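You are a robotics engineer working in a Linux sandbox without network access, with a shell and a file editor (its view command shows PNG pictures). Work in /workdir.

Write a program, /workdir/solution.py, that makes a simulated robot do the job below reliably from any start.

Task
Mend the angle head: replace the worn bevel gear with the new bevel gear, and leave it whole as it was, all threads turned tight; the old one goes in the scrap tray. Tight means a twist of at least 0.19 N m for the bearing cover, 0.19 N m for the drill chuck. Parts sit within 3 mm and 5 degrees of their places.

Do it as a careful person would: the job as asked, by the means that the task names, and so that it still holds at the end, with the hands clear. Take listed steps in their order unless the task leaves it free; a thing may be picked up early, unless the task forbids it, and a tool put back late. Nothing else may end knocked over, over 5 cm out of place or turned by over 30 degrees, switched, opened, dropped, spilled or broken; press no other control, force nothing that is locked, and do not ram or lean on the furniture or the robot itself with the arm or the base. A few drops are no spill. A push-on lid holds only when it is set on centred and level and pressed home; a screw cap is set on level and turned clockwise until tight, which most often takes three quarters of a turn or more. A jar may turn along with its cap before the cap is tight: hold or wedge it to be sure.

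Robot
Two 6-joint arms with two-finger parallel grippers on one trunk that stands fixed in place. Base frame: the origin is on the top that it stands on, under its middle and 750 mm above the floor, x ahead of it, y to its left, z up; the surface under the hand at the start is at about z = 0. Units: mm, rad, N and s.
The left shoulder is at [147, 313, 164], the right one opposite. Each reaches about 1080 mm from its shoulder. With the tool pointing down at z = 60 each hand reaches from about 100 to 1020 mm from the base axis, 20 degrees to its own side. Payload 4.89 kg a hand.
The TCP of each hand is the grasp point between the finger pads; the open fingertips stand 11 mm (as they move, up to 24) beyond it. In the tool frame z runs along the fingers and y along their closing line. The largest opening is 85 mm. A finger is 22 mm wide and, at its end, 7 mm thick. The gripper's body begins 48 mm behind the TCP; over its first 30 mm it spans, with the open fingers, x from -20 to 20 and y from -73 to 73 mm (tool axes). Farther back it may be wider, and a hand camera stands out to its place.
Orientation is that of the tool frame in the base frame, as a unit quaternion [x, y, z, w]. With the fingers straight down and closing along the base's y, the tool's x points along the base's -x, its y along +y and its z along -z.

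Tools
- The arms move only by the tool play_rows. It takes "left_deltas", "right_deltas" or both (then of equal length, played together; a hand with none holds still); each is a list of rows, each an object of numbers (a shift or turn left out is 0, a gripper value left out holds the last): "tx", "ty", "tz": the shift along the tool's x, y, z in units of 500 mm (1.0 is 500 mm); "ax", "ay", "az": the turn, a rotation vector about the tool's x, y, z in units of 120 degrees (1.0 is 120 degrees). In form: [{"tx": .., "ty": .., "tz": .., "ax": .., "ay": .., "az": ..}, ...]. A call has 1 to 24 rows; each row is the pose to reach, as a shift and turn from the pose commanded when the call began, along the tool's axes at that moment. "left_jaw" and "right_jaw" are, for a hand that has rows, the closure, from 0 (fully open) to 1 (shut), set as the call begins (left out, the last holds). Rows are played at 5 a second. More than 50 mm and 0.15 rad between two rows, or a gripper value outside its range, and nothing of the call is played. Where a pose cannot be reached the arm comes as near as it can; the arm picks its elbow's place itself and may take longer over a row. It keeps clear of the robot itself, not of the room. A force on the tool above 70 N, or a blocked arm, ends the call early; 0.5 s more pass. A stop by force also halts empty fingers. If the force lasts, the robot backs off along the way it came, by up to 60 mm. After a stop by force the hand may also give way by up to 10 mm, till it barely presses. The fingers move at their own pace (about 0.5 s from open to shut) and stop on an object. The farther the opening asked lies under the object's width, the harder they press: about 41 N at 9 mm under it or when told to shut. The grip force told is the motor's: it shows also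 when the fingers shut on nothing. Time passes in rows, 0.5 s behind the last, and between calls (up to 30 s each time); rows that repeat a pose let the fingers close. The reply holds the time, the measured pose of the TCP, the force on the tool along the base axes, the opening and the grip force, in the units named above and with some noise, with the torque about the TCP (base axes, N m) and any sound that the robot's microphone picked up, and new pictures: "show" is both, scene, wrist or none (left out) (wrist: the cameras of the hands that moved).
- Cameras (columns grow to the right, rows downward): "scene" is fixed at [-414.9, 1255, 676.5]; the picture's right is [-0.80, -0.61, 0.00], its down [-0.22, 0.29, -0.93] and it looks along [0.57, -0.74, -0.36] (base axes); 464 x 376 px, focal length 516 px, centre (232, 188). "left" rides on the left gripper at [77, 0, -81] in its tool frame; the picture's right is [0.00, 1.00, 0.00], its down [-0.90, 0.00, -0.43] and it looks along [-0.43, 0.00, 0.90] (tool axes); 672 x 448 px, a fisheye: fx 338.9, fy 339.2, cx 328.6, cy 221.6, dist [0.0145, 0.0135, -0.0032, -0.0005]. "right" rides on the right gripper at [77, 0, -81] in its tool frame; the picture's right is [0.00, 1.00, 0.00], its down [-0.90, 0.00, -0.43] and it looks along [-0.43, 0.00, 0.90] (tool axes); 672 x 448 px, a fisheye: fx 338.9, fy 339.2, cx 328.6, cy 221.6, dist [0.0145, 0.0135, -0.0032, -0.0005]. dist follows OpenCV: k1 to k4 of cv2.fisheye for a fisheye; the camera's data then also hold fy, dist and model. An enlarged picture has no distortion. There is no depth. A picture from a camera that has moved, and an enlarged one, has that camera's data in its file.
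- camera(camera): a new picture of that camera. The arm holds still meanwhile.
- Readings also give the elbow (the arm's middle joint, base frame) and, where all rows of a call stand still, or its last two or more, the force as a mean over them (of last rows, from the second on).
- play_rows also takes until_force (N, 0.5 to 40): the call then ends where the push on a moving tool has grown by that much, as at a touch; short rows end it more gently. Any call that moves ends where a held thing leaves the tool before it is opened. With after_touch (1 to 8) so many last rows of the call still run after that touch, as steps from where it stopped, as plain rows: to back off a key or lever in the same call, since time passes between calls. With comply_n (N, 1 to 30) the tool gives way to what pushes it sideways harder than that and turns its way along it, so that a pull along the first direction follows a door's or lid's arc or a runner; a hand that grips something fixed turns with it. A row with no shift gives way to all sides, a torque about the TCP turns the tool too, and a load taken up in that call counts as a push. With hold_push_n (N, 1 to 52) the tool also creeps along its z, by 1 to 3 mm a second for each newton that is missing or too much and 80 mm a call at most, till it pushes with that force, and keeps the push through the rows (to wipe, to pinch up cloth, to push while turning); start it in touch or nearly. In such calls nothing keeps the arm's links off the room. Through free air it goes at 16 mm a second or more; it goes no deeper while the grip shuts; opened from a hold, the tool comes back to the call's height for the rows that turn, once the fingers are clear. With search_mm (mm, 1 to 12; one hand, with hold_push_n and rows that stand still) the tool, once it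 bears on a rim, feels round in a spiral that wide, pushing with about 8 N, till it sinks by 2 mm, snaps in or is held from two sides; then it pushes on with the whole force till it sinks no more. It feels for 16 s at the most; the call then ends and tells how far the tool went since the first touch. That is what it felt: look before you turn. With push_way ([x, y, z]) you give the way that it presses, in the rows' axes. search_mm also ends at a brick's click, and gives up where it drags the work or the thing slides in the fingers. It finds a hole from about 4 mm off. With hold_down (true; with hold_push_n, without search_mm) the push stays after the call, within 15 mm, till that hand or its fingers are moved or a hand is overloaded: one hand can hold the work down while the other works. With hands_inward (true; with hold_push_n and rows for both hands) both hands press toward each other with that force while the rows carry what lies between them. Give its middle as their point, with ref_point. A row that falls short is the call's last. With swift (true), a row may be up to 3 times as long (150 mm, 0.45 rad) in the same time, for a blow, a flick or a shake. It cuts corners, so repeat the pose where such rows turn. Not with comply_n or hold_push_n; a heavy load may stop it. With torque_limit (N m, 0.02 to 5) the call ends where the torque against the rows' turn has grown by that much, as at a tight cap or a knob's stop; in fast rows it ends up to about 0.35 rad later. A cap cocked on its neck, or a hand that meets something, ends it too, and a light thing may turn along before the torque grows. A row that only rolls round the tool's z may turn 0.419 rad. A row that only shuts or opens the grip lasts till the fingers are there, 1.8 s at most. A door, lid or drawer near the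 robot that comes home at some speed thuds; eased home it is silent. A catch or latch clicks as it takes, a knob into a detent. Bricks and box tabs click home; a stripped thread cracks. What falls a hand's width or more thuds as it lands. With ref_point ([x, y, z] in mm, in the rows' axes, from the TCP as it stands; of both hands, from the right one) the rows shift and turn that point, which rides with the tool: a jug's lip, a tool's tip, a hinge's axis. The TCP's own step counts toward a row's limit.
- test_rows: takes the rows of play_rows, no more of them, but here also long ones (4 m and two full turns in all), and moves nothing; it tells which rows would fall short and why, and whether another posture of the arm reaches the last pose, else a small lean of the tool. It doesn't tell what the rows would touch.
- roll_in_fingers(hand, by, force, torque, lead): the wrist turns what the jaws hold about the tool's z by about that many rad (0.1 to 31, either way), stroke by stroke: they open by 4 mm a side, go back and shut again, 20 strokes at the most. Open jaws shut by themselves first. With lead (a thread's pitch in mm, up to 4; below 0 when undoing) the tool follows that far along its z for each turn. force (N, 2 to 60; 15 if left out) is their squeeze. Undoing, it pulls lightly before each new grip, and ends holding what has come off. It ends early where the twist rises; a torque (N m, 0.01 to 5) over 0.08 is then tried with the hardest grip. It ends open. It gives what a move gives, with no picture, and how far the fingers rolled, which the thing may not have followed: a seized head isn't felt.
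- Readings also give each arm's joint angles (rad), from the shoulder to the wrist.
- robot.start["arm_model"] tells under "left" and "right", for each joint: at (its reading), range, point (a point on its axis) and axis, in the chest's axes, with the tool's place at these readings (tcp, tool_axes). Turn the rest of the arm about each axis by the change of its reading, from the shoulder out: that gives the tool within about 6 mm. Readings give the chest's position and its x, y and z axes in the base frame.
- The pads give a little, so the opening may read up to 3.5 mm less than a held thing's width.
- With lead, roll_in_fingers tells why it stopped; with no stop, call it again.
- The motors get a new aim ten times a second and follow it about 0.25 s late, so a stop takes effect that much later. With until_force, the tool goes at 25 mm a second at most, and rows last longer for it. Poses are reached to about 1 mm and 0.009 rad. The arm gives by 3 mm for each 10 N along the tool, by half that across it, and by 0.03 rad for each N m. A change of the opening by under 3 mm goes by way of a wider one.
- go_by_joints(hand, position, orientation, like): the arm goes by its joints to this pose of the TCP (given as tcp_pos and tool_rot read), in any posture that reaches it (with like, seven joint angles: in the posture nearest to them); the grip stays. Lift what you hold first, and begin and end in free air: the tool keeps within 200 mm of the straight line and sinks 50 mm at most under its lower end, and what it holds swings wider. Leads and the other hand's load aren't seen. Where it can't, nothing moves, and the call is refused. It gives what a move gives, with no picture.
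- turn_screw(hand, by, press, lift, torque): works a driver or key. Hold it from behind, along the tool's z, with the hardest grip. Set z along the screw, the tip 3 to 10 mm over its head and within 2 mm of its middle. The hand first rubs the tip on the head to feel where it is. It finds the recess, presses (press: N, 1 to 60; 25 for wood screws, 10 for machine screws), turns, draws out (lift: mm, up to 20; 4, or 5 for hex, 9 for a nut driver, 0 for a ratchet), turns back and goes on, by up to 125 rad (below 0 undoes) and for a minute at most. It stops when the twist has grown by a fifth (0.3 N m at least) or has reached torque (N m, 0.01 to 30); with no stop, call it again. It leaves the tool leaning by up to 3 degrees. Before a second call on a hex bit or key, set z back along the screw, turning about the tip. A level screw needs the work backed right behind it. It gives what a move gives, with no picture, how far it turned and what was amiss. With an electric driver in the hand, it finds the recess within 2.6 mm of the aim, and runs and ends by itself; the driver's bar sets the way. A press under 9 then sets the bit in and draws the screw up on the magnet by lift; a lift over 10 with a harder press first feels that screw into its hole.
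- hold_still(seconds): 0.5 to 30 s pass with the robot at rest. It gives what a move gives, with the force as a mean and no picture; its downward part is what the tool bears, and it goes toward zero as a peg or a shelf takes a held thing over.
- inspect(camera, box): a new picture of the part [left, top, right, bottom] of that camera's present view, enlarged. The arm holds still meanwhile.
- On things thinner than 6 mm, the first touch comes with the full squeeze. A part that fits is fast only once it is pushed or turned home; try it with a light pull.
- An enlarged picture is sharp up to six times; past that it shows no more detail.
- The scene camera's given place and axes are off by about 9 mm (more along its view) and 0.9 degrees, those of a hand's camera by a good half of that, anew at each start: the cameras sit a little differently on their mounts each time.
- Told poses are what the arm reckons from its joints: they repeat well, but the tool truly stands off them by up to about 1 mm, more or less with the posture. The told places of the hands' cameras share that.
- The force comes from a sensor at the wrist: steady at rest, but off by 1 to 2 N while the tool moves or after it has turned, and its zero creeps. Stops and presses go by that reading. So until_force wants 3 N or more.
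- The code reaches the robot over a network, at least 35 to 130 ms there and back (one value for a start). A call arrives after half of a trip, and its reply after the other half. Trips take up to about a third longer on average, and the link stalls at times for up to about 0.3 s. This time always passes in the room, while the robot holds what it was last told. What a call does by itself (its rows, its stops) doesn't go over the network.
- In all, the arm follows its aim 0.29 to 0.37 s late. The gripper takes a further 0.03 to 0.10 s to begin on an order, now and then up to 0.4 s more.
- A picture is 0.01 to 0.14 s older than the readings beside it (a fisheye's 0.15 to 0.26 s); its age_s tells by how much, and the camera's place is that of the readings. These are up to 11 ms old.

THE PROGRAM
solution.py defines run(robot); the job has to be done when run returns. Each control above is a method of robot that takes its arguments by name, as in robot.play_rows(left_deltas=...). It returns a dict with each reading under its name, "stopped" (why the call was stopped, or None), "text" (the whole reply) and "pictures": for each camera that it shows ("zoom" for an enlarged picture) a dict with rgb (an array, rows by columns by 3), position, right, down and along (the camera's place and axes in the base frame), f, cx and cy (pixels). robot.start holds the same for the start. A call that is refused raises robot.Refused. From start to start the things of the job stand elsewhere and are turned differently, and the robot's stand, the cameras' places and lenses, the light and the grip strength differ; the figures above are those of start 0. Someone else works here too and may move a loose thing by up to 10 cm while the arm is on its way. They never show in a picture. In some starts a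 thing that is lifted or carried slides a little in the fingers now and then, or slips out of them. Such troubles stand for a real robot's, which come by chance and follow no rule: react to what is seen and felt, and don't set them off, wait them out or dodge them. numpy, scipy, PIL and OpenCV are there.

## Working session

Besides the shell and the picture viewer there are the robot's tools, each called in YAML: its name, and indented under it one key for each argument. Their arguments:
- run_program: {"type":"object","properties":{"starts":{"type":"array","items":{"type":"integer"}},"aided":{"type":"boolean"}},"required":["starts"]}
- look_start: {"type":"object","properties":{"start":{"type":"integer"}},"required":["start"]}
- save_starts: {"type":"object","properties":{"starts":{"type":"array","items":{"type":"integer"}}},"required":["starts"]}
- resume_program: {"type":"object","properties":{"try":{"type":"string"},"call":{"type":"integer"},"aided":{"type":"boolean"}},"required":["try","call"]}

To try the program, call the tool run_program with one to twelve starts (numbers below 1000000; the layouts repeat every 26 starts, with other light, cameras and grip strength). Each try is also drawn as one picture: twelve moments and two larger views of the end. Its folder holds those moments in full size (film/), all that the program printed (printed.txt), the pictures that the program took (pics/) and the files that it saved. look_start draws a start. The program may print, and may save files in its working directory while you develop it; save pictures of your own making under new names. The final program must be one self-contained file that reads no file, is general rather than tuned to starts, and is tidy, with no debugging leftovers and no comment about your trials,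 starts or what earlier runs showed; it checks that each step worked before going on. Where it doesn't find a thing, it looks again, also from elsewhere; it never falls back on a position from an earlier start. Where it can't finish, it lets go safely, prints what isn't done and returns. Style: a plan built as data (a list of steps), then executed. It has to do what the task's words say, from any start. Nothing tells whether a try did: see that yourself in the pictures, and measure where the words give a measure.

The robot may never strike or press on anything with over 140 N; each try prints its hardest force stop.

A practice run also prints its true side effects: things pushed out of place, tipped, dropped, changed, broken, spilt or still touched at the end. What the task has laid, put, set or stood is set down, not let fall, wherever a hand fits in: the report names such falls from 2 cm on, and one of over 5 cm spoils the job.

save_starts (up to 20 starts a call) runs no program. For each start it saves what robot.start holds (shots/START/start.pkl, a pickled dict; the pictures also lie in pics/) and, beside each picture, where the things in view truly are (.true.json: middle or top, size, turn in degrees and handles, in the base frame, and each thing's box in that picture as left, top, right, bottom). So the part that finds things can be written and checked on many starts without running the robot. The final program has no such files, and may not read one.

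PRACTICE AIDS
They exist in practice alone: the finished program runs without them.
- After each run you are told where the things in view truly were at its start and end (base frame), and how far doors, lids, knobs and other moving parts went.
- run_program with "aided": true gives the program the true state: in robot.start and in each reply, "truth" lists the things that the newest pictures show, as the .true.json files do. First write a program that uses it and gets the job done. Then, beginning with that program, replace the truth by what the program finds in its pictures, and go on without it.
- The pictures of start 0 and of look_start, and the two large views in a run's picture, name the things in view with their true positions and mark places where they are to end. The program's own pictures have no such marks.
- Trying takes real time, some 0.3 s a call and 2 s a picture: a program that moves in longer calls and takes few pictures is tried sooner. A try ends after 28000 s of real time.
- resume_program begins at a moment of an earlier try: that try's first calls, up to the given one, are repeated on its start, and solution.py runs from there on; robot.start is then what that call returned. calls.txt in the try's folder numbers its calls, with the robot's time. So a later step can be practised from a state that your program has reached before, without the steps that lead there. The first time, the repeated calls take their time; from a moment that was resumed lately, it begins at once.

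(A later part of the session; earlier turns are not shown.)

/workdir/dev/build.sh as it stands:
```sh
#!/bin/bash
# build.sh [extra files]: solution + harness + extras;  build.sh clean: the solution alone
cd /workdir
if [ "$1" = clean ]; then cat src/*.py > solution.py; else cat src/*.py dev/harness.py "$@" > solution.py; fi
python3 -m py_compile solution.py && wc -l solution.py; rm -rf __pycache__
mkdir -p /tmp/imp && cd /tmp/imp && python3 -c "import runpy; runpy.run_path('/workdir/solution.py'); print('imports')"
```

```bash
cd /workdir; awk '/STEP screw the bearing cover/,/PRINT The bearing cover is tight/' runs/044_start579/moves.txt | grep -v "^    axis" | sed 's/ F \[[^]]*\]//; s/ tl0.00//; s/stopped in row//' | cut -c1-150 | awk 'NR>8' | grep -v -E "w (4[6-9]|5[0-9])\." | head -110
```

```text
627.4 c465 1 [222.6 360.   91.8] hd0.53 T [0.04, 0.05, 0.0] w 40.4 22.7 
629.9 c466 9 [222.1 359.9  90.8] hd-2.92 T [0.32, 0.75, 0.06] w 40.4 22.7 
634.7 c469 1 [222.3 360.2  91.1] hd0.53 T [-0.04, -0.05, 0.0] w 40.4 22.8 
637.2 c470 9 [222.2 360.   90.2] hd-2.92 T [0.35, 0.87, 0.06] w 40.4 22.8 
642.4 c473 1 [222.6 360.1  90.3] hd0.53 T [-0.05, 0.05, 0.01] w 40.0 21.9 
644.9 c474 9 [221.9 359.9  89.7] hd-2.92 T [0.38, 0.8, 0.07] w 40.0 22.5 
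649.7 c477 1 [222.2 359.9  89.3] hd0.53 T [0.02, -0.05, -0.01] w 39.6 18.6 
652.2 c478 9 [222.2 359.9  88.4] hd-2.92 T [0.39, 0.91, 0.05] w 39.6 19.3 
657.0 c481 1 [222.  359.7  88.5] hd0.53 T [-0.06, 0.05, 0.0] w 40.0 22.2 
658.7 c482 9 [222.1 360.1  88.2] hd-0.98 T [-0.04, 0.1, -0.2] w 40.4 22.9  6 (right hand): the torque grew by the amount asked; the commanded pose is 
661.9 c485 1 [222.1 360.1  88.3] hd-1.00 T [0.05, 0.01, -0.01] w 40.0 38.7 
663.2 c486 3 [222.1 360.1  88.3] hd-1.00 T [0.07, 0.03, -0.02] w 40.0 38.4 
666.9 c487 22 [222.1 360.3  88.3] hd-1.16 T [0.05, 0.12, -0.13] w 40.0 39.2  9 (right hand): the torque grew by the amount asked; the commanded pose i
668.2 c488 3 [222.1 360.3  88.3] hd-1.16 T [0.09, 0.05, -0.17] w 40.0 39.0 
672.2 c491 1 [222.3 359.9  88.3] hd0.54 T [-0.2, -0.08, -0.01] w 40.4 22.6 
673.0 c492 9 [222.4 359.9  88.4] hd0.50 T [0.09, 0.03, -0.17] w 39.6 20.6  2 (right hand): the torque grew by the amount asked; the commanded pose is 
676.9 c495 1 [222.2 359.9  88.4] hd-0.90 T [0.04, 0.07, 0.0] w 40.4 38.9 
678.1 c496 3 [222.2 359.9  88.4] hd-0.90 T [0.04, 0.05, -0.01] w 40.4 38.9 
682.1 c497 22 [222.2 359.9  88.3] hd-1.07 T [0.04, 0.03, -0.06] w 40.4 39.3  9 (right hand): the torque grew by the amount asked; the commanded pose i
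683.4 c498 3 [222.2 359.9  88.3] hd-1.07 T [0.0, 0.01, -0.08] w 40.4 38.4 
687.2 c501 1 [222.1 359.8  88.3] hd0.53 T [0.02, -0.01, 0.01] w 40.4 22.5 
688.0 c502 9 [222.  359.8  88.4] hd0.49 T [0.04, 0.0, -0.18] w 39.6 20.7  2 (right hand): the torque grew by the amount asked; the commanded pose is 
691.9 c505 1 [222.3 359.9  88.5] hd-0.80 T [-0.04, -0.05, 0.01] w 40.0 38.7 
693.1 c506 3 [222.3 359.9  88.5] hd-0.80 T [-0.07, -0.02, 0.01] w 40.0 38.9 
697.8 c507 22 [222.3 359.9  88.4] hd-0.97 T [0.01, 0.08, -0.31] w 40.0 38.7  10 (right hand): the torque grew by the amount asked; the commanded pose 
699.0 c508 3 [222.3 359.9  88.4] hd-0.97 T [0.0, 0.12, -0.24] w 40.0 38.7 
702.9 c511 1 [222.1 360.1  88.5] hd0.54 T [-0.04, 0.04, 0.0] w 40.4 22.4 
703.7 c512 9 [222.2 360.   88.5] hd0.52 T [0.16, -0.01, -0.19] w 39.6 21.1  2 (right hand): the torque grew by the amount asked; the commanded pose is
707.5 c515 1 [222.1 360.   88.6] hd-1.12 T [0.16, 0.14, 0.02] w 40.0 39.1 
708.8 c516 3 [222.1 360.   88.6] hd-1.12 T [0.12, 0.07, 0.02] w 40.0 39.3 
712.7 c517 22 [222.1 360.   88.6] hd-1.29 T [0.05, 0.02, -0.03] w 40.0 38.9  10 (right hand): the torque grew by the amount asked; the commanded pose 
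714.0 c518 3 [222.1 360.   88.6] hd-1.29 T [0.06, -0.01, -0.04] w 40.0 39.3 
718.0 c521 1 [221.9 360.   88.3] hd0.54 T [-0.05, -0.17, -0.01] w 40.4 22.6 
718.8 c522 9 [222.1 360.   88.3] hd0.51 T [0.02, 0.04, -0.15] w 39.6 20.8  2 (right hand): the torque grew by the amount asked; the commanded pose is 
722.7 c525 1 [222.1 360.   88.4] hd-1.01 T [0.05, 0.1, -0.02] w 40.0 38.8 
723.9 c526 3 [222.1 360.   88.4] hd-1.01 T [0.07, 0.06, -0.04] w 40.0 38.8 
728.2 c527 22 [222.1 360.   88.4] hd-1.18 T [0.06, 0.0, -0.13] w 40.0 38.9  10 (right hand): the torque grew by the amount asked; the commanded pose i
729.4 c528 3 [222.1 360.   88.4] hd-1.18 T [0.01, -0.02, -0.16] w 40.0 38.5 
729.4 c528 PRINT Setback in 'screw the bearing cover tight': the bearing cover doesn't get tight
739.4 c538 1 [222.5 359.9  88.2] hd0.54 T [-0.04, -0.19, 0.01] w 40.4 22.1 
740.2 c539 9 [222.5 359.8  88.1] hd0.48 T [-0.07, 0.0, -0.18] w 39.6 21.0  2 (right hand): the torque grew by the amount asked; the commanded pose is 
744.0 c542 1 [222.3 359.8  88.2] hd-1.09 T [0.0, 0.18, 0.01] w 39.6 39.2 
745.3 c543 3 [222.3 359.8  88.2] hd-1.09 T [0.07, 0.14, 0.02] w 39.6 38.6 
750.4 c544 22 [222.4 359.8  88.1] hd-1.26 T [0.04, 0.02, -0.02] w 39.6 38.9  10 (right hand): the torque grew by the amount asked; the commanded pose 
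751.6 c545 3 [222.4 359.8  88.1] hd-1.26 T [-0.03, 0.01, -0.03] w 39.6 38.8 
756.1 c548 1 [222.3 359.7  88.1] hd0.54 T [-0.02, -0.02, -0.01] w 40.4 22.2 
756.9 c549 9 [222.4 359.8  88.2] hd0.50 T [-0.04, -0.02, -0.18] w 39.6 21.1  2 (right hand): the torque grew by the amount asked; the commanded pose i
761.4 c552 1 [222.3 359.8  88.2] hd-1.01 T [-0.03, 0.07, 0.0] w 40.0 38.5 
762.7 c553 3 [222.3 359.8  88.2] hd-1.01 T [-0.08, 0.04, -0.03] w 40.0 39.2 
766.9 c554 22 [222.3 359.8  88.2] hd-1.17 T [0.05, 0.03, -0.1] w 40.0 38.5  10 (right hand): the torque grew by the amount asked; the commanded pose i
768.2 c555 3 [222.3 359.8  88.2] hd-1.17 T [0.04, 0.01, -0.15] w 40.0 38.7 
772.2 c558 1 [222.2 359.7  88.2] hd0.54 T [0.01, -0.08, 0.02] w 40.4 22.7 
773.0 c559 9 [221.9 359.5  88.2] hd0.49 T [-0.03, 0.08, -0.18] w 39.6 20.6  2 (right hand): the torque grew by the amount asked; the commanded pose is
776.9 c562 1 [222.1 359.9  88.6] hd-0.90 T [-0.08, 0.09, -0.01] w 40.4 39.5 
778.1 c563 3 [222.1 359.9  88.6] hd-0.90 T [-0.05, 0.11, -0.01] w 40.4 38.5 
782.5 c564 22 [222.1 360.   88.6] hd-1.07 T [0.13, 0.02, -0.04] w 40.4 38.9  10 (right hand): the torque grew by the amount asked; the commanded pose 
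783.8 c565 3 [222.1 360.   88.6] hd-1.07 T [0.11, 0.07, -0.06] w 40.4 38.4 
787.6 c568 1 [222.2 359.8  88.6] hd0.53 T [-0.02, -0.04, -0.01] w 40.4 22.5 
788.5 c569 9 [222.2 359.8  88.4] hd0.46 T [-0.08, -0.14, -0.17] w 39.6 21.1  2 (right hand): the torque grew by the amount asked; the commanded pose i
792.3 c572 1 [222.3 359.7  88.4] hd-0.78 T [0.04, 0.01, 0.03] w 40.0 38.5 
793.6 c573 3 [222.3 359.7  88.4] hd-0.78 T [0.07, -0.02, 0.03] w 40.0 38.5 
797.8 c574 22 [222.3 359.7  88.4] hd-0.95 T [0.0, 0.05, -0.21] w 40.0 39.2  10 (right hand): the torque grew by the amount asked; the commanded pose i
799.1 c575 3 [222.3 359.7  88.4] hd-0.95 T [0.01, 0.08, -0.24] w 40.0 39.0 
800.2 c576 tight 0.27 [222.3 360. ] h 45.0 TRUE [222.0, 360.0, 66.0] ln0
801.5 c578 measure v72 bearing cover  fit 0.92 [222.3 360.   66.2] ln0 hd0 TRUE [222.0, 360.0, 66.0] ln0 0.1s
801.5 c578 PRINT The bearing cover is tight at 0.27 N m.
```

```bash
cd /workdir; dev/build.sh clean; cp -r src dev/src_v6; cp solution.py dev/solution_v6_clean.txt; diff dev/solution_v5_clean.txt solution.py; awk 'length>105' solution.py | wc -l
```

```text
1793 solution.py
imports
767a768,770
>     def by_left_base(self, part):
>         return away(LEFT_BASE)[cell_of(carry(self.poses[part], part.shape.middle))] < 122
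> 
828c831
<     def __init__(self, heights, failed=()):
---
>     def __init__(self, heights, failed=(), keep_off=95):
830c833
<         barred = 98 * (away(LEFT_BASE) < 95)     # the controller keeps the hand out of here
---
>         barred = 98 * (away(LEFT_BASE) < keep_off)     # the controller keeps the hand out of here
938,939c941,942
<             depth = max(one[:, 2].min(), other[:, 2].min()) + 8 - fingertip(width)
<             for aside in (0, -7, 7):
---
>             touch = max(one[:, 2].min(), other[:, 2].min()) - fingertip(width)
>             for aside, (bite, doubt) in itertools.product((0, -7, 7), ((8, 0), (6, 1.5))):
943,944c946,947
<                     nip = hand @ shift(x, sum(sides) / 2, depth)
<                     cost = 3 * skew + 0.1 * abs(aside) + self.awkwardness(nip[None])[0]
---
>                     nip = hand @ shift(x, sum(sides) / 2, touch + bite)
>                     cost = 3 * skew + 0.1 * abs(aside) + doubt + self.awkwardness(nip[None])[0]
949a953,964
>     def side_pinches(self, shape, pose):
>         """Pinches that the hand can slide into on a level, each with the pull that leads back out,
>         away from the left arm's base."""
>         outward = unit(carry(pose, shape.middle)[:2] - LEFT_BASE)
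>         for hand, width, opening in self.pinches(shape, pose):
>             way = unit(np.cross(hand[:3, 1], (0, 0, 1)))[:2]
>             pull = shift(*35 * np.sign(way @ outward) * way, 1)
>             path, load = np.linspace(hand, pull @ hand, 5), carry(inverse(hand) @ pose, shape.skin)
>             if (abs(way @ outward) > 0.5 and self.finger_room(path, width, opening)[0].min() > 1
>                     and self.headroom(path[2:], width, load)[0].min() > -1):
>                 yield hand, width, opening, pull
> 
1383a1399,1423
>     def slide_from_base(self, part):
>         """Nip a part that lies by the left arm's base and slide it away, if that can be done. The
>         controller lets the fingers get nearest to the base when they come in low, from the side."""
>         arm, bench, pose = self.arm, self.bench, self.bench.poses[part]
>         obstacles = Obstacles(bench.heights(part), self.failed, keep_off=0)
>         for hand, width, opening, pull in obstacles.side_pinches(part.shape, pose):
>             if abs(arm.opening - opening) > 2:
>                 arm.jaws(opening)
>             over = self.above(pull @ hand)
>             if arm.allows([*between(arm.aim, over, 40)[::4], over, *between(pull @ hand, hand, 12)]):
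>                 break
>         else:
>             return
>         self.failed.append(hand)
>         self.travel(over, opening)
>         if not self.confirm(part) or gap(bench.poses[part][:3, 3], pose[:3, 3]) > 4:
>             raise Setback(f"the {part.name} is no longer where it was")
>         if not arm.move(pull @ hand, hand, stride=4.5, until_force=8):
>             arm.jaws(width - 5)
>             bench.poses[part] = pull @ pose
>         arm.move(pull @ hand, stride=6)
>         arm.jaws(opening, rows=2)
>         self.rise()
>         self.find(part)
> 
1403a1444,1445
>         if bench.by_left_base(part):
>             self.slide_from_base(part)
0
```

run_program:
  starts: [581,582,583,584,585,586,588,589,590,591,592,593]

```text
start 581: the program ran to its end; ended at 642 s after 415 calls; force stops 0; side effects: none; picture: runs/045_start581/film.png
truly, at the start (base frame, mm): new bevel gear middle [259.0, 362.0, 12.0], turned 55.0 degrees; bearing cover middle [222.0, 460.0, 66.0], turned -90.0 degrees; drill chuck middle [222.0, 460.0, 116.0], turned -90.0 degrees; head scrap top [278.0, 240.0, 4.0], turned -11.0 degrees; leaflet middle [514.0, 499.0, 133.0], turned -80.0 degrees; scrap tray middle [278.0, 240.0, 14.0], turned -11.0 degrees
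truly, at the end (base frame, mm): new bevel gear middle [222.0, 460.0, 58.0], turned 70.0 degrees; bearing cover middle [222.0, 460.0, 66.0], turned -69.0 degrees; drill chuck middle [222.0, 460.0, 116.0], turned -59.0 degrees; worn bevel gear middle [273.0, 240.0, 16.0], turned -105.0 degrees; head scrap top [278.0, 240.0, 4.0], turned -11.0 degrees; scrap tray middle [278.0, 240.0, 14.0], turned -11.0 degrees
The bearing cover is tight at 0.28 N m.
The drill chuck is tight at 0.29 N m.
Done: the new gear is in, the head is closed tight and the worn gear is in the tray.

start 582: the program ran to its end; ended at 597 s after 383 calls; force stops 0; side effects: none; picture: runs/045_start582/film.png
truly, at the start (base frame, mm): new bevel gear middle [192.0, 204.0, 12.0], turned -12.0 degrees; bearing cover middle [222.0, 360.0, 66.0], turned -90.0 degrees; drill chuck middle [222.0, 360.0, 116.0], turned -90.0 degrees; head scrap top [222.0, -30.0, 4.0], turned -92.0 degrees; scrap tray middle [222.0, -30.0, 14.0], turned -92.0 degrees
truly, at the end (base frame, mm): new bevel gear middle [222.0, 360.0, 58.0], turned -9.0 degrees; bearing cover middle [222.0, 360.0, 66.0], turned 17.0 degrees; drill chuck middle [222.0, 360.0, 116.0], turned 50.0 degrees; worn bevel gear middle [224.0, -30.0, 16.0], turned -120.0 degrees; head scrap top [222.0, -30.0, 4.0], turned -92.0 degrees; scrap tray middle [222.0, -30.0, 14.0], turned -92.0 degrees; leaflet middle [507.0, 429.0, 133.0], turned -82.0 degrees
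The bearing cover is tight at 0.35 N m.
The drill chuck is tight at 0.34 N m.
Done: the new gear is in, the head is closed tight and the worn gear is in the tray.

start 583: the program ran to its end; ended at 661 s after 435 calls; force stops 0; side effects: none; picture: runs/045_start583/film.png
truly, at the start (base frame, mm): new bevel gear middle [360.0, 312.0, 12.0], turned -177.0 degrees; bearing cover middle [222.0, 460.0, 66.0], turned -90.0 degrees; drill chuck middle [222.0, 460.0, 116.0], turned -90.0 degrees; head scrap top [166.0, 102.0, 4.0], turned -90.0 degrees; leaflet middle [509.0, 428.0, 133.0], turned -93.0 degrees
truly, at the end (base frame, mm): new bevel gear middle [222.0, 460.0, 58.0], turned -116.0 degrees; bearing cover middle [222.0, 460.0, 66.0], turned -73.0 degrees; drill chuck middle [222.0, 460.0, 116.0], turned -62.0 degrees; worn bevel gear middle [168.0, 84.0, 16.0], turned -75.0 degrees; head scrap top [166.0, 102.0, 4.0], turned -90.0 degrees; scrap tray middle [166.0, 102.0, 14.0], turned -90.0 degrees; leaflet middle [509.0, 428.0, 133.0], turned -93.0 degrees
The bearing cover is tight at 0.29 N m.
The drill chuck is tight at 0.33 N m.
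Done: the new gear is in, the head is closed tight and the worn gear is in the tray.

start 584: the program ran to its end; ended at 593 s after 400 calls; force stops 0; side effects: none; picture: runs/045_start584/film.png
truly, at the start (base frame, mm): new bevel gear middle [261.0, 250.0, 12.0], turned 3.0 degrees; bearing cover middle [222.0, 460.0, 66.0], turned -90.0 degrees; drill chuck middle [222.0, 460.0, 116.0], turned -90.0 degrees; head scrap top [100.0, 202.0, 4.0], turned 21.0 degrees; leaflet middle [480.0, 494.0, 133.0], turned -80.0 degrees
truly, at the end (base frame, mm): new bevel gear middle [222.0, 460.0, 58.0], turned 31.0 degrees; bearing cover middle [222.0, 460.0, 66.0], turned -70.0 degrees; drill chuck middle [222.0, 460.0, 116.0], turned -57.0 degrees; worn bevel gear middle [84.0, 195.0, 16.0], turned -90.0 degrees; head scrap top [100.0, 202.0, 4.0], turned 21.0 degrees; scrap tray middle [100.0, 202.0, 14.0], turned 21.0 degrees
Setback in 'put the new bevel gear on the spindle': the fingers didn't close on the new bevel gear
The bearing cover is tight at 0.32 N m.
The drill chuck is tight at 0.33 N m.
Done: the new gear is in, the head is closed tight and the worn gear is in the tray.

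start 585: the program ran to its end; ended at 615 s after 395 calls; force stops 0; side effects: none; picture: runs/045_start585/film.png
truly, at the start (base frame, mm): new bevel gear middle [197.0, 89.0, 12.0], turned 121.0 degrees; bearing cover middle [222.0, 360.0, 66.0], turned -90.0 degrees; drill chuck middle [222.0, 360.0, 116.0], turned -90.0 degrees; head scrap top [130.0, 244.0, 4.0], turned -89.0 degrees; scrap tray middle [130.0, 244.0, 14.0], turned -89.0 degrees; leaflet middle [546.0, 372.0, 133.0], turned -98.0 degrees
truly, at the end (base frame, mm): new bevel gear middle [222.0, 360.0, 58.0], turned 139.0 degrees; bearing cover middle [222.0, 360.0, 66.0], turned 19.0 degrees; drill chuck middle [222.0, 360.0, 116.0], turned -108.0 degrees; worn bevel gear middle [128.0, 228.0, 16.0], turned -75.0 degrees; head scrap top [130.0, 244.0, 4.0], turned -89.0 degrees; scrap tray middle [130.0, 244.0, 14.0], turned -89.0 degrees; leaflet middle [546.0, 372.0, 133.0], turned -98.0 degrees
The bearing cover is tight at 0.34 N m.
The drill chuck is tight at 0.27 N m.
Done: the new gear is in, the head is closed tight and the worn gear is in the tray.

start 586: the program ran to its end; ended at 1020 s after 611 calls; force stops 0; side effects: none; picture: runs/045_start586/film.png
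truly, at the start (base frame, mm): new bevel gear middle [203.0, 316.0, 12.0], turned -1.0 degrees; bearing cover middle [222.0, 510.0, 66.0], turned -90.0 degrees; drill chuck middle [222.0, 510.0, 116.0], turned -90.0 degrees; head scrap top [286.0, 216.0, 4.0], turned 8.0 degrees; leaflet middle [470.0, 629.0, 133.0], turned -94.0 degrees
truly, at the end (base frame, mm): new bevel gear middle [222.0, 510.0, 58.0], turned 0.0 degrees; bearing cover middle [222.0, 510.0, 66.0], turned -69.0 degrees; drill chuck middle [222.0, 510.0, 116.0], turned -90.0 degrees; worn bevel gear middle [276.0, 213.0, 16.0], turned -105.0 degrees; head scrap top [286.0, 216.0, 4.0], turned 8.0 degrees; scrap tray middle [286.0, 216.0, 14.0], turned 8.0 degrees
The bearing cover is tight at 0.41 N m.
The drill chuck is tight at 0.39 N m.
Done: the new gear is in, the head is closed tight and the worn gear is in the tray.

start 588: the program ran to its end; ended at 720 s after 463 calls; force stops 0; side effects: none; picture: runs/045_start588/film.png
truly, at the start (base frame, mm): new bevel gear middle [288.0, 339.0, 12.0], turned 74.0 degrees; bearing cover middle [222.0, 460.0, 66.0], turned -90.0 degrees; drill chuck middle [222.0, 460.0, 116.0], turned -90.0 degrees; head scrap top [242.0, 195.0, 4.0], turned -58.0 degrees; leaflet middle [511.0, 515.0, 133.0], turned -76.0 degrees; scrap tray middle [242.0, 195.0, 14.0], turned -58.0 degrees
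truly, at the end (base frame, mm): new bevel gear middle [222.0, 460.0, 58.0], turned 89.0 degrees; bearing cover middle [222.0, 460.0, 66.0], turned -68.0 degrees; drill chuck middle [222.0, 460.0, 116.0], turned -39.0 degrees; worn bevel gear middle [237.0, 201.0, 16.0], turned -104.0 degrees; head scrap top [242.0, 195.0, 4.0], turned -58.0 degrees; scrap tray middle [242.0, 195.0, 14.0], turned -58.0 degrees
The bearing cover is tight at 0.37 N m.
Setback in 'screw the drill chuck tight': the drill chuck doesn't get tight
The drill chuck is tight at 0.28 N m.
Done: the new gear is in, the head is closed tight and the worn gear is in the tray.

start 589: the program ran to its end; ended at 585 s after 394 calls; force stops 0; side effects: none; picture: runs/045_start589/film.png
truly, at the start (base frame, mm): new bevel gear middle [193.0, 355.0, 12.0], turned -1.0 degrees; bearing cover middle [222.0, 460.0, 66.0], turned -90.0 degrees; drill chuck middle [222.0, 460.0, 116.0], turned -90.0 degrees; head scrap top [199.0, 159.0, 4.0], turned -49.0 degrees; leaflet middle [506.0, 360.0, 133.0], turned -109.0 degrees; scrap tray middle [199.0, 159.0, 14.0], turned -49.0 degrees
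truly, at the end (base frame, mm): new bevel gear middle [222.0, 460.0, 58.0], turned -60.0 degrees; bearing cover middle [222.0, 460.0, 66.0], turned -68.0 degrees; drill chuck middle [222.0, 460.0, 116.0], turned 128.0 degrees; worn bevel gear middle [190.0, 168.0, 16.0], turned -105.0 degrees; head scrap top [199.0, 159.0, 4.0], turned -49.0 degrees; scrap tray middle [199.0, 159.0, 14.0], turned -49.0 degrees; leaflet middle [506.0, 360.0, 133.0], turned -109.0 degrees
The bearing cover is tight at 0.33 N m.
The drill chuck is tight at 0.31 N m.
Done: the new gear is in, the head is closed tight and the worn gear is in the tray.

start 590: the program ran to its end; ended at 631 s after 406 calls; force stops 0; side effects: none; picture: runs/045_start590/film.png
truly, at the start (base frame, mm): new bevel gear middle [184.0, 284.0, 12.0], turned 171.0 degrees; bearing cover middle [222.0, 460.0, 66.0], turned -90.0 degrees; drill chuck middle [222.0, 460.0, 116.0], turned -90.0 degrees; head scrap top [245.0, 164.0, 4.0], turned -149.0 degrees; scrap tray middle [245.0, 164.0, 14.0], turned -149.0 degrees
truly, at the end (base frame, mm): new bevel gear middle [222.0, 460.0, 58.0], turned -179.0 degrees; bearing cover middle [222.0, 460.0, 66.0], turned -69.0 degrees; drill chuck middle [222.0, 460.0, 116.0], turned -46.0 degrees; worn bevel gear middle [240.0, 160.0, 16.0], turned -106.0 degrees; head scrap top [245.0, 164.0, 4.0], turned -149.0 degrees; scrap tray middle [245.0, 164.0, 14.0], turned -149.0 degrees
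The bearing cover is tight at 0.37 N m.
The drill chuck is tight at 0.31 N m.
Done: the new gear is in, the head is closed tight and the worn gear is in the tray.

start 591: the program ran to its end; ended at 588 s after 402 calls; force stops 0; side effects: none; picture: runs/045_start591/film.png
truly, at the start (base frame, mm): new bevel gear middle [268.0, 207.0, 12.0], turned -140.0 degrees; bearing cover middle [222.0, 360.0, 66.0], turned -90.0 degrees; drill chuck middle [222.0, 360.0, 116.0], turned -90.0 degrees; head scrap top [154.0, 112.0, 4.0], turned -73.0 degrees; leaflet middle [478.0, 467.0, 133.0], turned -74.0 degrees
truly, at the end (base frame, mm): new bevel gear middle [222.0, 360.0, 58.0], turned -122.0 degrees; bearing cover middle [222.0, 360.0, 66.0], turned 19.0 degrees; drill chuck middle [222.0, 360.0, 116.0], turned 80.0 degrees; worn bevel gear middle [150.0, 119.0, 16.0], turned -105.0 degrees; head scrap top [154.0, 112.0, 4.0], turned -73.0 degrees; scrap tray middle [154.0, 112.0, 14.0], turned -73.0 degrees; leaflet middle [478.0, 467.0, 133.0], turned -74.0 degrees
Setback in 'put the ball bearing on the spindle': stopped in row 8 (right hand): the held thing left the tool; the commanded pose is now the measured one
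The bearing cover is tight at 0.27 N m.
The drill chuck is tight at 0.28 N m.
Done: the new gear is in, the head is closed tight and the worn gear is in the tray.

start 592: the program ran to its end; ended at 601 s after 399 calls; force stops 0; side effects: none; picture: runs/045_start592/film.png
truly, at the start (base frame, mm): new bevel gear middle [213.0, 41.0, 12.0], turned 115.0 degrees; bearing cover middle [222.0, 360.0, 66.0], turned -90.0 degrees; drill chuck middle [222.0, 360.0, 116.0], turned -90.0 degrees; head scrap top [204.0, 192.0, 4.0], turned 89.0 degrees; scrap tray middle [204.0, 192.0, 14.0], turned 89.0 degrees
truly, at the end (base frame, mm): new bevel gear middle [222.0, 360.0, 58.0], turned 127.0 degrees; bearing cover middle [222.0, 360.0, 66.0], turned 21.0 degrees; drill chuck middle [222.0, 360.0, 116.0], turned 58.0 degrees; worn bevel gear middle [200.0, 174.0, 16.0], turned -120.0 degrees; head scrap top [204.0, 192.0, 4.0], turned 89.0 degrees; scrap tray middle [204.0, 192.0, 14.0], turned 89.0 degrees; leaflet middle [503.0, 385.0, 133.0], turned -101.0 degrees
The bearing cover is tight at 0.27 N m.
The drill chuck is tight at 0.38 N m.
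Done: the new gear is in, the head is closed tight and the worn gear is in the tray.

start 593: the program ran to its end; ended at 570 s after 386 calls; force stops 0; side effects: none; picture: runs/045_start593/film.png
truly, at the start (base frame, mm): new bevel gear middle [213.0, 152.0, 12.0], turned 26.0 degrees; bearing cover middle [222.0, 410.0, 66.0], turned -90.0 degrees; drill chuck middle [222.0, 410.0, 116.0], turned -90.0 degrees; head scrap top [112.0, 171.0, 4.0], turned 87.0 degrees; leaflet middle [512.0, 412.0, 133.0], turned -109.0 degrees
truly, at the end (base frame, mm): new bevel gear middle [222.0, 410.0, 58.0], turned 39.0 degrees; bearing cover middle [222.0, 410.0, 66.0], turned -1.0 degrees; drill chuck middle [222.0, 410.0, 116.0], turned 34.0 degrees; worn bevel gear middle [109.0, 152.0, 16.0], turned -75.0 degrees; head scrap top [112.0, 171.0, 4.0], turned 87.0 degrees; scrap tray middle [112.0, 171.0, 14.0], turned 87.0 degrees; leaflet middle [512.0, 412.0, 133.0], turned -109.0 degrees
The bearing cover is tight at 0.25 N m.
The drill chuck is tight at 0.32 N m.
Done: the new gear is in, the head is closed tight and the worn gear is in the tray.
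```

run_program:
  starts: [594,595,596,597,598,599,600,601,602,603,604,605]

```text
start 594: the program ran to its end; ended at 634 s after 408 calls; force stops 0; side effects: none; picture: runs/046_start594/film.png
truly, at the start (base frame, mm): new bevel gear middle [132.0, 12.0, 12.0], turned 164.0 degrees; bearing cover middle [222.0, 360.0, 66.0], turned -90.0 degrees; drill chuck middle [222.0, 360.0, 116.0], turned -90.0 degrees; head scrap top [189.0, 184.0, 4.0], turned 6.0 degrees; leaflet middle [497.0, 411.0, 133.0], turned -93.0 degrees
truly, at the end (base frame, mm): new bevel gear middle [222.0, 360.0, 58.0], turned 72.0 degrees; bearing cover middle [222.0, 360.0, 66.0], turned 20.0 degrees; drill chuck middle [222.0, 360.0, 116.0], turned -113.0 degrees; worn bevel gear middle [174.0, 180.0, 16.0], turned -105.0 degrees; head scrap top [189.0, 184.0, 4.0], turned 6.0 degrees; scrap tray middle [189.0, 184.0, 14.0], turned 6.0 degrees; leaflet middle [497.0, 411.0, 133.0], turned -93.0 degrees
The bearing cover is tight at 0.33 N m.
The drill chuck is tight at 0.26 N m.
Done: the new gear is in, the head is closed tight and the worn gear is in the tray.

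start 595: the program ran to its end; ended at 634 s after 425 calls; force stops 0; side effects: none; picture: runs/046_start595/film.png
truly, at the start (base frame, mm): new bevel gear middle [243.0, 574.0, 12.0], turned 117.0 degrees; bearing cover middle [222.0, 460.0, 66.0], turned -90.0 degrees; drill chuck middle [222.0, 460.0, 116.0], turned -90.0 degrees; head scrap top [222.0, 70.0, 4.0], turned -92.0 degrees; leaflet middle [540.0, 490.0, 133.0], turned -96.0 degrees; scrap tray middle [222.0, 70.0, 14.0], turned -92.0 degrees
truly, at the end (base frame, mm): new bevel gear middle [222.0, 460.0, 58.0], turned 177.0 degrees; bearing cover middle [222.0, 460.0, 66.0], turned -86.0 degrees; drill chuck middle [222.0, 460.0, 116.0], turned -97.0 degrees; worn bevel gear middle [222.0, 54.0, 16.0], turned -120.0 degrees; head scrap top [222.0, 70.0, 4.0], turned -92.0 degrees; scrap tray middle [222.0, 70.0, 14.0], turned -92.0 degrees
Setback in 'put the bearing cover on the spindle': the fingers didn't close on the bearing cover
The bearing cover is tight at 0.31 N m.
The drill chuck is tight at 0.35 N m.
Done: the new gear is in, the head is closed tight and the worn gear is in the tray.

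start 596: the program ran to its end; ended at 580 s after 394 calls; force stops 0; side effects: none; picture: runs/046_start596/film.png
truly, at the start (base frame, mm): new bevel gear middle [154.0, 241.0, 12.0], turned -13.0 degrees; bearing cover middle [222.0, 360.0, 66.0], turned -90.0 degrees; drill chuck middle [222.0, 360.0, 116.0], turned -90.0 degrees; head scrap top [120.0, 116.0, 4.0], turned -170.0 degrees; leaflet middle [530.0, 407.0, 133.0], turned -99.0 degrees
truly, at the end (base frame, mm): new bevel gear middle [222.0, 360.0, 58.0], turned -12.0 degrees; bearing cover middle [222.0, 360.0, 66.0], turned 21.0 degrees; drill chuck middle [222.0, 360.0, 116.0], turned -103.0 degrees; worn bevel gear middle [111.0, 110.0, 16.0], turned -75.0 degrees; head scrap top [120.0, 116.0, 4.0], turned -170.0 degrees; scrap tray middle [120.0, 116.0, 14.0], turned -170.0 degrees; leaflet middle [530.0, 407.0, 133.0], turned -99.0 degrees
The bearing cover is tight at 0.35 N m.
The drill chuck is tight at 0.29 N m.
Done: the new gear is in, the head is closed tight and the worn gear is in the tray.

start 597: the program ran to its end; ended at 626 s after 402 calls; force stops 0; side effects: none; picture: runs/046_start597/film.png
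truly, at the start (base frame, mm): new bevel gear middle [287.0, 290.0, 12.0], turned -150.0 degrees; bearing cover middle [222.0, 460.0, 66.0], turned -90.0 degrees; drill chuck middle [222.0, 460.0, 116.0], turned -90.0 degrees; head scrap top [222.0, 70.0, 4.0], turned -92.0 degrees; leaflet middle [535.0, 374.0, 133.0], turned -100.0 degrees
truly, at the end (base frame, mm): new bevel gear middle [222.0, 460.0, 58.0], turned -127.0 degrees; bearing cover middle [222.0, 460.0, 66.0], turned -71.0 degrees; drill chuck middle [222.0, 460.0, 116.0], turned -47.0 degrees; worn bevel gear middle [222.0, 54.0, 16.0], turned -120.0 degrees; head scrap top [222.0, 70.0, 4.0], turned -92.0 degrees; scrap tray middle [222.0, 70.0, 14.0], turned -92.0 degrees; leaflet middle [535.0, 374.0, 133.0], turned -100.0 degrees
Setback in 'put the ball bearing on the spindle': stopped in row 11 (right hand): the held thing left the tool; the commanded pose is now the measured one
The bearing cover is tight at 0.31 N m.
The drill chuck is tight at 0.28 N m.
Done: the new gear is in, the head is closed tight and the worn gear is in the tray.

start 598: the program ran to its end; ended at 726 s after 495 calls; force stops 0; side effects: none; picture: runs/046_start598/film.png
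truly, at the start (base frame, mm): new bevel gear middle [216.0, 325.0, 12.0], turned 1.0 degrees; bearing cover middle [222.0, 460.0, 66.0], turned -90.0 degrees; drill chuck middle [222.0, 460.0, 116.0], turned -90.0 degrees; head scrap top [222.0, 70.0, 4.0], turned -92.0 degrees; scrap tray middle [222.0, 70.0, 14.0], turned -92.0 degrees; leaflet middle [465.0, 379.0, 133.0], turned -94.0 degrees
truly, at the end (base frame, mm): new bevel gear middle [222.0, 460.0, 58.0], turned 75.0 degrees; bearing cover middle [222.0, 460.0, 66.0], turned -71.0 degrees; drill chuck middle [222.0, 460.0, 116.0], turned -61.0 degrees; worn bevel gear middle [222.0, 54.0, 16.0], turned 180.0 degrees; head scrap top [222.0, 70.0, 4.0], turned -92.0 degrees; leaflet middle [465.0, 379.0, 133.0], turned -94.0 degrees; scrap tray middle [222.0, 70.0, 14.0], turned -92.0 degrees
Setback in 'take the bearing cover off and stand it aside': stopped in row 12 (right hand): the held thing left the tool; the commanded pose is now the measured one
Setback in 'take the bearing cover off and stand it aside': the bearing cover doesn't come free
The bearing cover is tight at 0.28 N m.
The drill chuck is tight at 0.28 N m.
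Done: the new gear is in, the head is closed tight and the worn gear is in the tray.

start 599: the program ran to its end; ended at 576 s after 387 calls; force stops 0; side effects: none; picture: runs/046_start599/film.png
truly, at the start (base frame, mm): new bevel gear middle [235.0, 197.0, 12.0], turned -127.0 degrees; bearing cover middle [222.0, 360.0, 66.0], turned -90.0 degrees; drill chuck middle [222.0, 360.0, 116.0], turned -90.0 degrees; head scrap top [222.0, -30.0, 4.0], turned -92.0 degrees; leaflet middle [469.0, 468.0, 133.0], turned -74.0 degrees; scrap tray middle [222.0, -30.0, 14.0], turned -92.0 degrees
truly, at the end (base frame, mm): new bevel gear middle [222.0, 360.0, 58.0], turned -110.0 degrees; bearing cover middle [222.0, 360.0, 66.0], turned 21.0 degrees; drill chuck middle [222.0, 360.0, 116.0], turned 57.0 degrees; worn bevel gear middle [222.0, -42.0, 16.0], turned -120.0 degrees; head scrap top [222.0, -30.0, 4.0], turned -92.0 degrees; scrap tray middle [222.0, -30.0, 14.0], turned -92.0 degrees; leaflet middle [469.0, 468.0, 133.0], turned -74.0 degrees
The bearing cover is tight at 0.26 N m.
The drill chuck is tight at 0.31 N m.
Done: the new gear is in, the head is closed tight and the worn gear is in the tray.

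start 600: the program ran to its end; ended at 608 s after 404 calls; force stops 0; side effects: none; picture: runs/046_start600/film.png
truly, at the start (base frame, mm): new bevel gear middle [264.0, 291.0, 12.0], turned 176.0 degrees; bearing cover middle [222.0, 460.0, 66.0], turned -90.0 degrees; drill chuck middle [222.0, 460.0, 116.0], turned -90.0 degrees; head scrap top [144.0, 135.0, 4.0], turned -98.0 degrees; leaflet middle [536.0, 453.0, 133.0], turned -84.0 degrees; scrap tray middle [144.0, 135.0, 14.0], turned -98.0 degrees
truly, at the end (base frame, mm): new bevel gear middle [222.0, 460.0, 58.0], turned -171.0 degrees; bearing cover middle [222.0, 460.0, 66.0], turned -97.0 degrees; drill chuck middle [222.0, 460.0, 116.0], turned -50.0 degrees; worn bevel gear middle [142.0, 120.0, 16.0], turned -90.0 degrees; head scrap top [144.0, 135.0, 4.0], turned -98.0 degrees; scrap tray middle [144.0, 135.0, 14.0], turned -98.0 degrees
The bearing cover is tight at 0.34 N m.
The drill chuck is tight at 0.39 N m.
Done: the new gear is in, the head is closed tight and the worn gear is in the tray.

start 601: the program ran to its end; ended at 746 s after 461 calls; force stops 0; side effects: none; picture: runs/046_start601/film.png
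truly, at the start (base frame, mm): new bevel gear middle [213.0, 279.0, 12.0], turned 134.0 degrees; bearing cover middle [222.0, 460.0, 66.0], turned -90.0 degrees; drill chuck middle [222.0, 460.0, 116.0], turned -90.0 degrees; head scrap top [222.0, 70.0, 4.0], turned -92.0 degrees; leaflet middle [523.0, 580.0, 133.0], turned -77.0 degrees; scrap tray middle [222.0, 70.0, 14.0], turned -92.0 degrees
truly, at the end (base frame, mm): new bevel gear middle [222.0, 460.0, 58.0], turned 148.0 degrees; bearing cover middle [222.0, 460.0, 66.0], turned -70.0 degrees; drill chuck middle [222.0, 460.0, 116.0], turned -57.0 degrees; worn bevel gear middle [223.0, 57.0, 16.0], turned -105.0 degrees; head scrap top [222.0, 70.0, 4.0], turned -92.0 degrees; scrap tray middle [222.0, 70.0, 14.0], turned -92.0 degrees
Setback in 'put the ball bearing on the spindle': the fingers didn't close on the ball bearing
The bearing cover is tight at 0.37 N m.
The drill chuck is tight at 0.33 N m.
Done: the new gear is in, the head is closed tight and the worn gear is in the tray.

start 602: the program ran to its end; ended at 603 s after 401 calls; force stops 0; side effects: none; picture: runs/046_start602/film.png
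truly, at the start (base frame, mm): new bevel gear middle [239.0, 190.0, 12.0], turned 90.0 degrees; bearing cover middle [222.0, 460.0, 66.0], turned -90.0 degrees; drill chuck middle [222.0, 460.0, 116.0], turned -90.0 degrees; head scrap top [111.0, 259.0, 4.0], turned 93.0 degrees; leaflet middle [533.0, 379.0, 133.0], turned -104.0 degrees
truly, at the end (base frame, mm): new bevel gear middle [222.0, 460.0, 58.0], turned 101.0 degrees; bearing cover middle [222.0, 460.0, 66.0], turned -65.0 degrees; drill chuck middle [222.0, 460.0, 116.0], turned -55.0 degrees; worn bevel gear middle [109.0, 273.0, 16.0], turned -75.0 degrees; head scrap top [111.0, 259.0, 4.0], turned 93.0 degrees; leaflet middle [533.0, 379.0, 133.0], turned -104.0 degrees; scrap tray middle [111.0, 259.0, 14.0], turned 93.0 degrees
The bearing cover is tight at 0.31 N m.
The drill chuck is tight at 0.30 N m.
Done: the new gear is in, the head is closed tight and the worn gear is in the tray.

start 603: the program ran to its end; ended at 692 s after 459 calls; force stops 0; side effects: none; picture: runs/046_start603/film.png
truly, at the start (base frame, mm): new bevel gear middle [261.0, 153.0, 12.0], turned 180.0 degrees; bearing cover middle [222.0, 360.0, 66.0], turned -90.0 degrees; drill chuck middle [222.0, 360.0, 116.0], turned -90.0 degrees; head scrap top [120.0, 137.0, 4.0], turned -85.0 degrees; leaflet middle [490.0, 418.0, 133.0], turned -83.0 degrees
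truly, at the end (base frame, mm): new bevel gear middle [222.0, 360.0, 58.0], turned -167.0 degrees; bearing cover middle [222.0, 360.0, 66.0], turned 17.0 degrees; drill chuck middle [222.0, 360.0, 116.0], turned 109.0 degrees; worn bevel gear middle [116.0, 125.0, 16.0], turned -75.0 degrees; head scrap top [117.0, 132.0, 4.0], turned -84.0 degrees; scrap tray middle [117.0, 132.0, 14.0], turned -84.0 degrees; leaflet middle [490.0, 418.0, 133.0], turned -83.0 degrees
The bearing cover is tight at 0.32 N m.
Setback in 'put the drill chuck on the spindle': stopped in row 7 (right hand): the held thing left the tool; the commanded pose is now the measured one
The drill chuck is tight at 0.39 N m.
Done: the new gear is in, the head is closed tight and the worn gear is in the tray.

start 604: the program ran to its end; ended at 599 s after 410 calls; force stops 0; side effects: none; picture: runs/046_start604/film.png
truly, at the start (base frame, mm): new bevel gear middle [156.0, 180.0, 12.0], turned 46.0 degrees; bearing cover middle [222.0, 460.0, 66.0], turned -90.0 degrees; drill chuck middle [222.0, 460.0, 116.0], turned -90.0 degrees; head scrap top [288.0, 289.0, 4.0], turned -173.0 degrees; leaflet middle [547.0, 420.0, 133.0], turned -105.0 degrees
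truly, at the end (base frame, mm): new bevel gear middle [222.0, 460.0, 58.0], turned 60.0 degrees; bearing cover middle [222.0, 460.0, 66.0], turned -67.0 degrees; drill chuck middle [222.0, 460.0, 116.0], turned -69.0 degrees; worn bevel gear middle [286.0, 288.0, 16.0], turned -105.0 degrees; head scrap top [288.0, 289.0, 4.0], turned -173.0 degrees; scrap tray middle [288.0, 289.0, 14.0], turned -173.0 degrees
The bearing cover is tight at 0.37 N m.
Setback in 'put the drill chuck on the spindle': the drill chuck is no longer where it was
The drill chuck is tight at 0.29 N m.
Done: the new gear is in, the head is closed tight and the worn gear is in the tray.

start 605: the program ran to its end; ended at 601 s after 391 calls; force stops 0; side effects: none; picture: runs/046_start605/film.png
truly, at the start (base frame, mm): new bevel gear middle [221.0, 196.0, 12.0], turned 66.0 degrees; bearing cover middle [222.0, 360.0, 66.0], turned -90.0 degrees; drill chuck middle [222.0, 360.0, 116.0], turned -90.0 degrees; head scrap top [222.0, -30.0, 4.0], turned -92.0 degrees; leaflet middle [535.0, 394.0, 133.0], turned -108.0 degrees; scrap tray middle [222.0, -30.0, 14.0], turned -92.0 degrees
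truly, at the end (base frame, mm): new bevel gear middle [222.0, 360.0, 58.0], turned 82.0 degrees; bearing cover middle [222.0, 360.0, 66.0], turned 25.0 degrees; drill chuck middle [222.0, 360.0, 116.0], turned -109.0 degrees; worn bevel gear middle [222.0, -46.0, 16.0], turned -120.0 degrees; head scrap top [222.0, -30.0, 4.0], turned -92.0 degrees; leaflet middle [535.0, 394.0, 133.0], turned -108.0 degrees; scrap tray middle [222.0, -30.0, 14.0], turned -92.0 degrees
The bearing cover is tight at 0.29 N m.
The drill chuck is tight at 0.34 N m.
Done: the new gear is in, the head is closed tight and the worn gear is in the tray.
```

View /workdir/runs/045_start591/film.png

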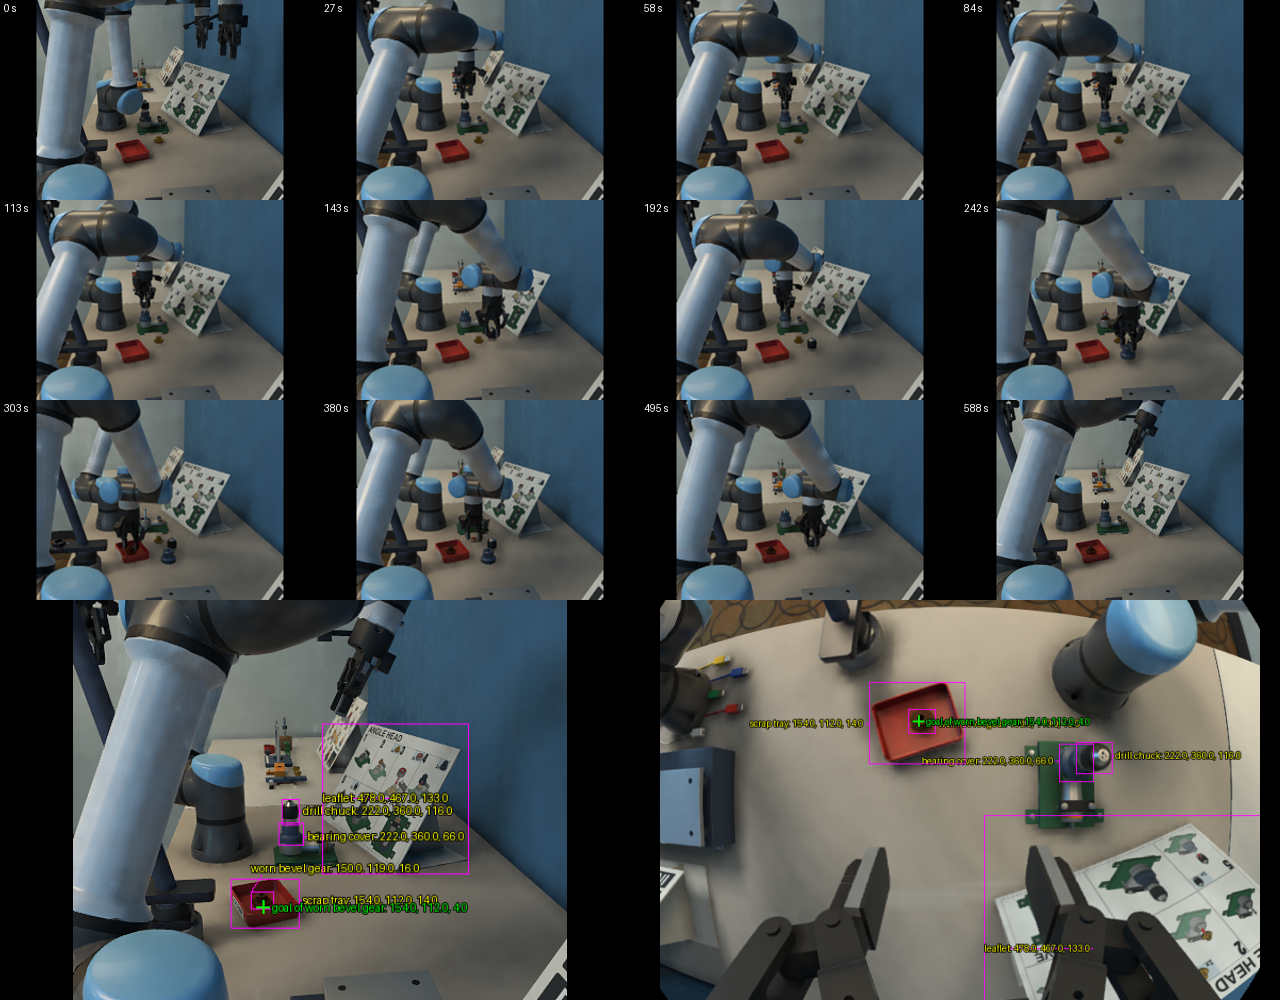

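```bash
cd /workdir; cmp solution.py runs/046_start605/solution.py && cmp solution.py runs/045_start582/solution.py && echo identical; grep -c -E "truth|imwrite|pickle|[^_]open\(" solution.py; cat runs/04[56]_*/printed.txt | grep -c "^Done"; grep -h Setback runs/04[56]_*/printed.txt | cut -c1-130; grep -ho "at 0\.[0-9]*" runs/04[56]_*/printed.txt | sort | sed -n '1p;$p'
```

```text
identical
0
24
Setback in 'put the new bevel gear on the spindle': the fingers didn't close on the new bevel gear
Setback in 'screw the drill chuck tight': the drill chuck doesn't get tight
Setback in 'put the ball bearing on the spindle': stopped in row 8 (right hand): the held thing left the tool; the commanded pose 
Setback in 'put the bearing cover on the spindle': the fingers didn't close on the bearing cover
Setback in 'put the ball bearing on the spindle': stopped in row 11 (right hand): the held thing left the tool; the commanded pose
Setback in 'take the bearing cover off and stand it aside': stopped in row 12 (right hand): the held thing left the tool; the comm
Setback in 'take the bearing cover off and stand it aside': the bearing cover doesn't come free
Setback in 'put the ball bearing on the spindle': the fingers didn't close on the ball bearing
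Setback in 'put the drill chuck on the spindle': stopped in row 7 (right hand): the held thing left the tool; the commanded pose i
Setback in 'put the drill chuck on the spindle': the drill chuck is no longer where it was
at 0.25
at 0.41
```

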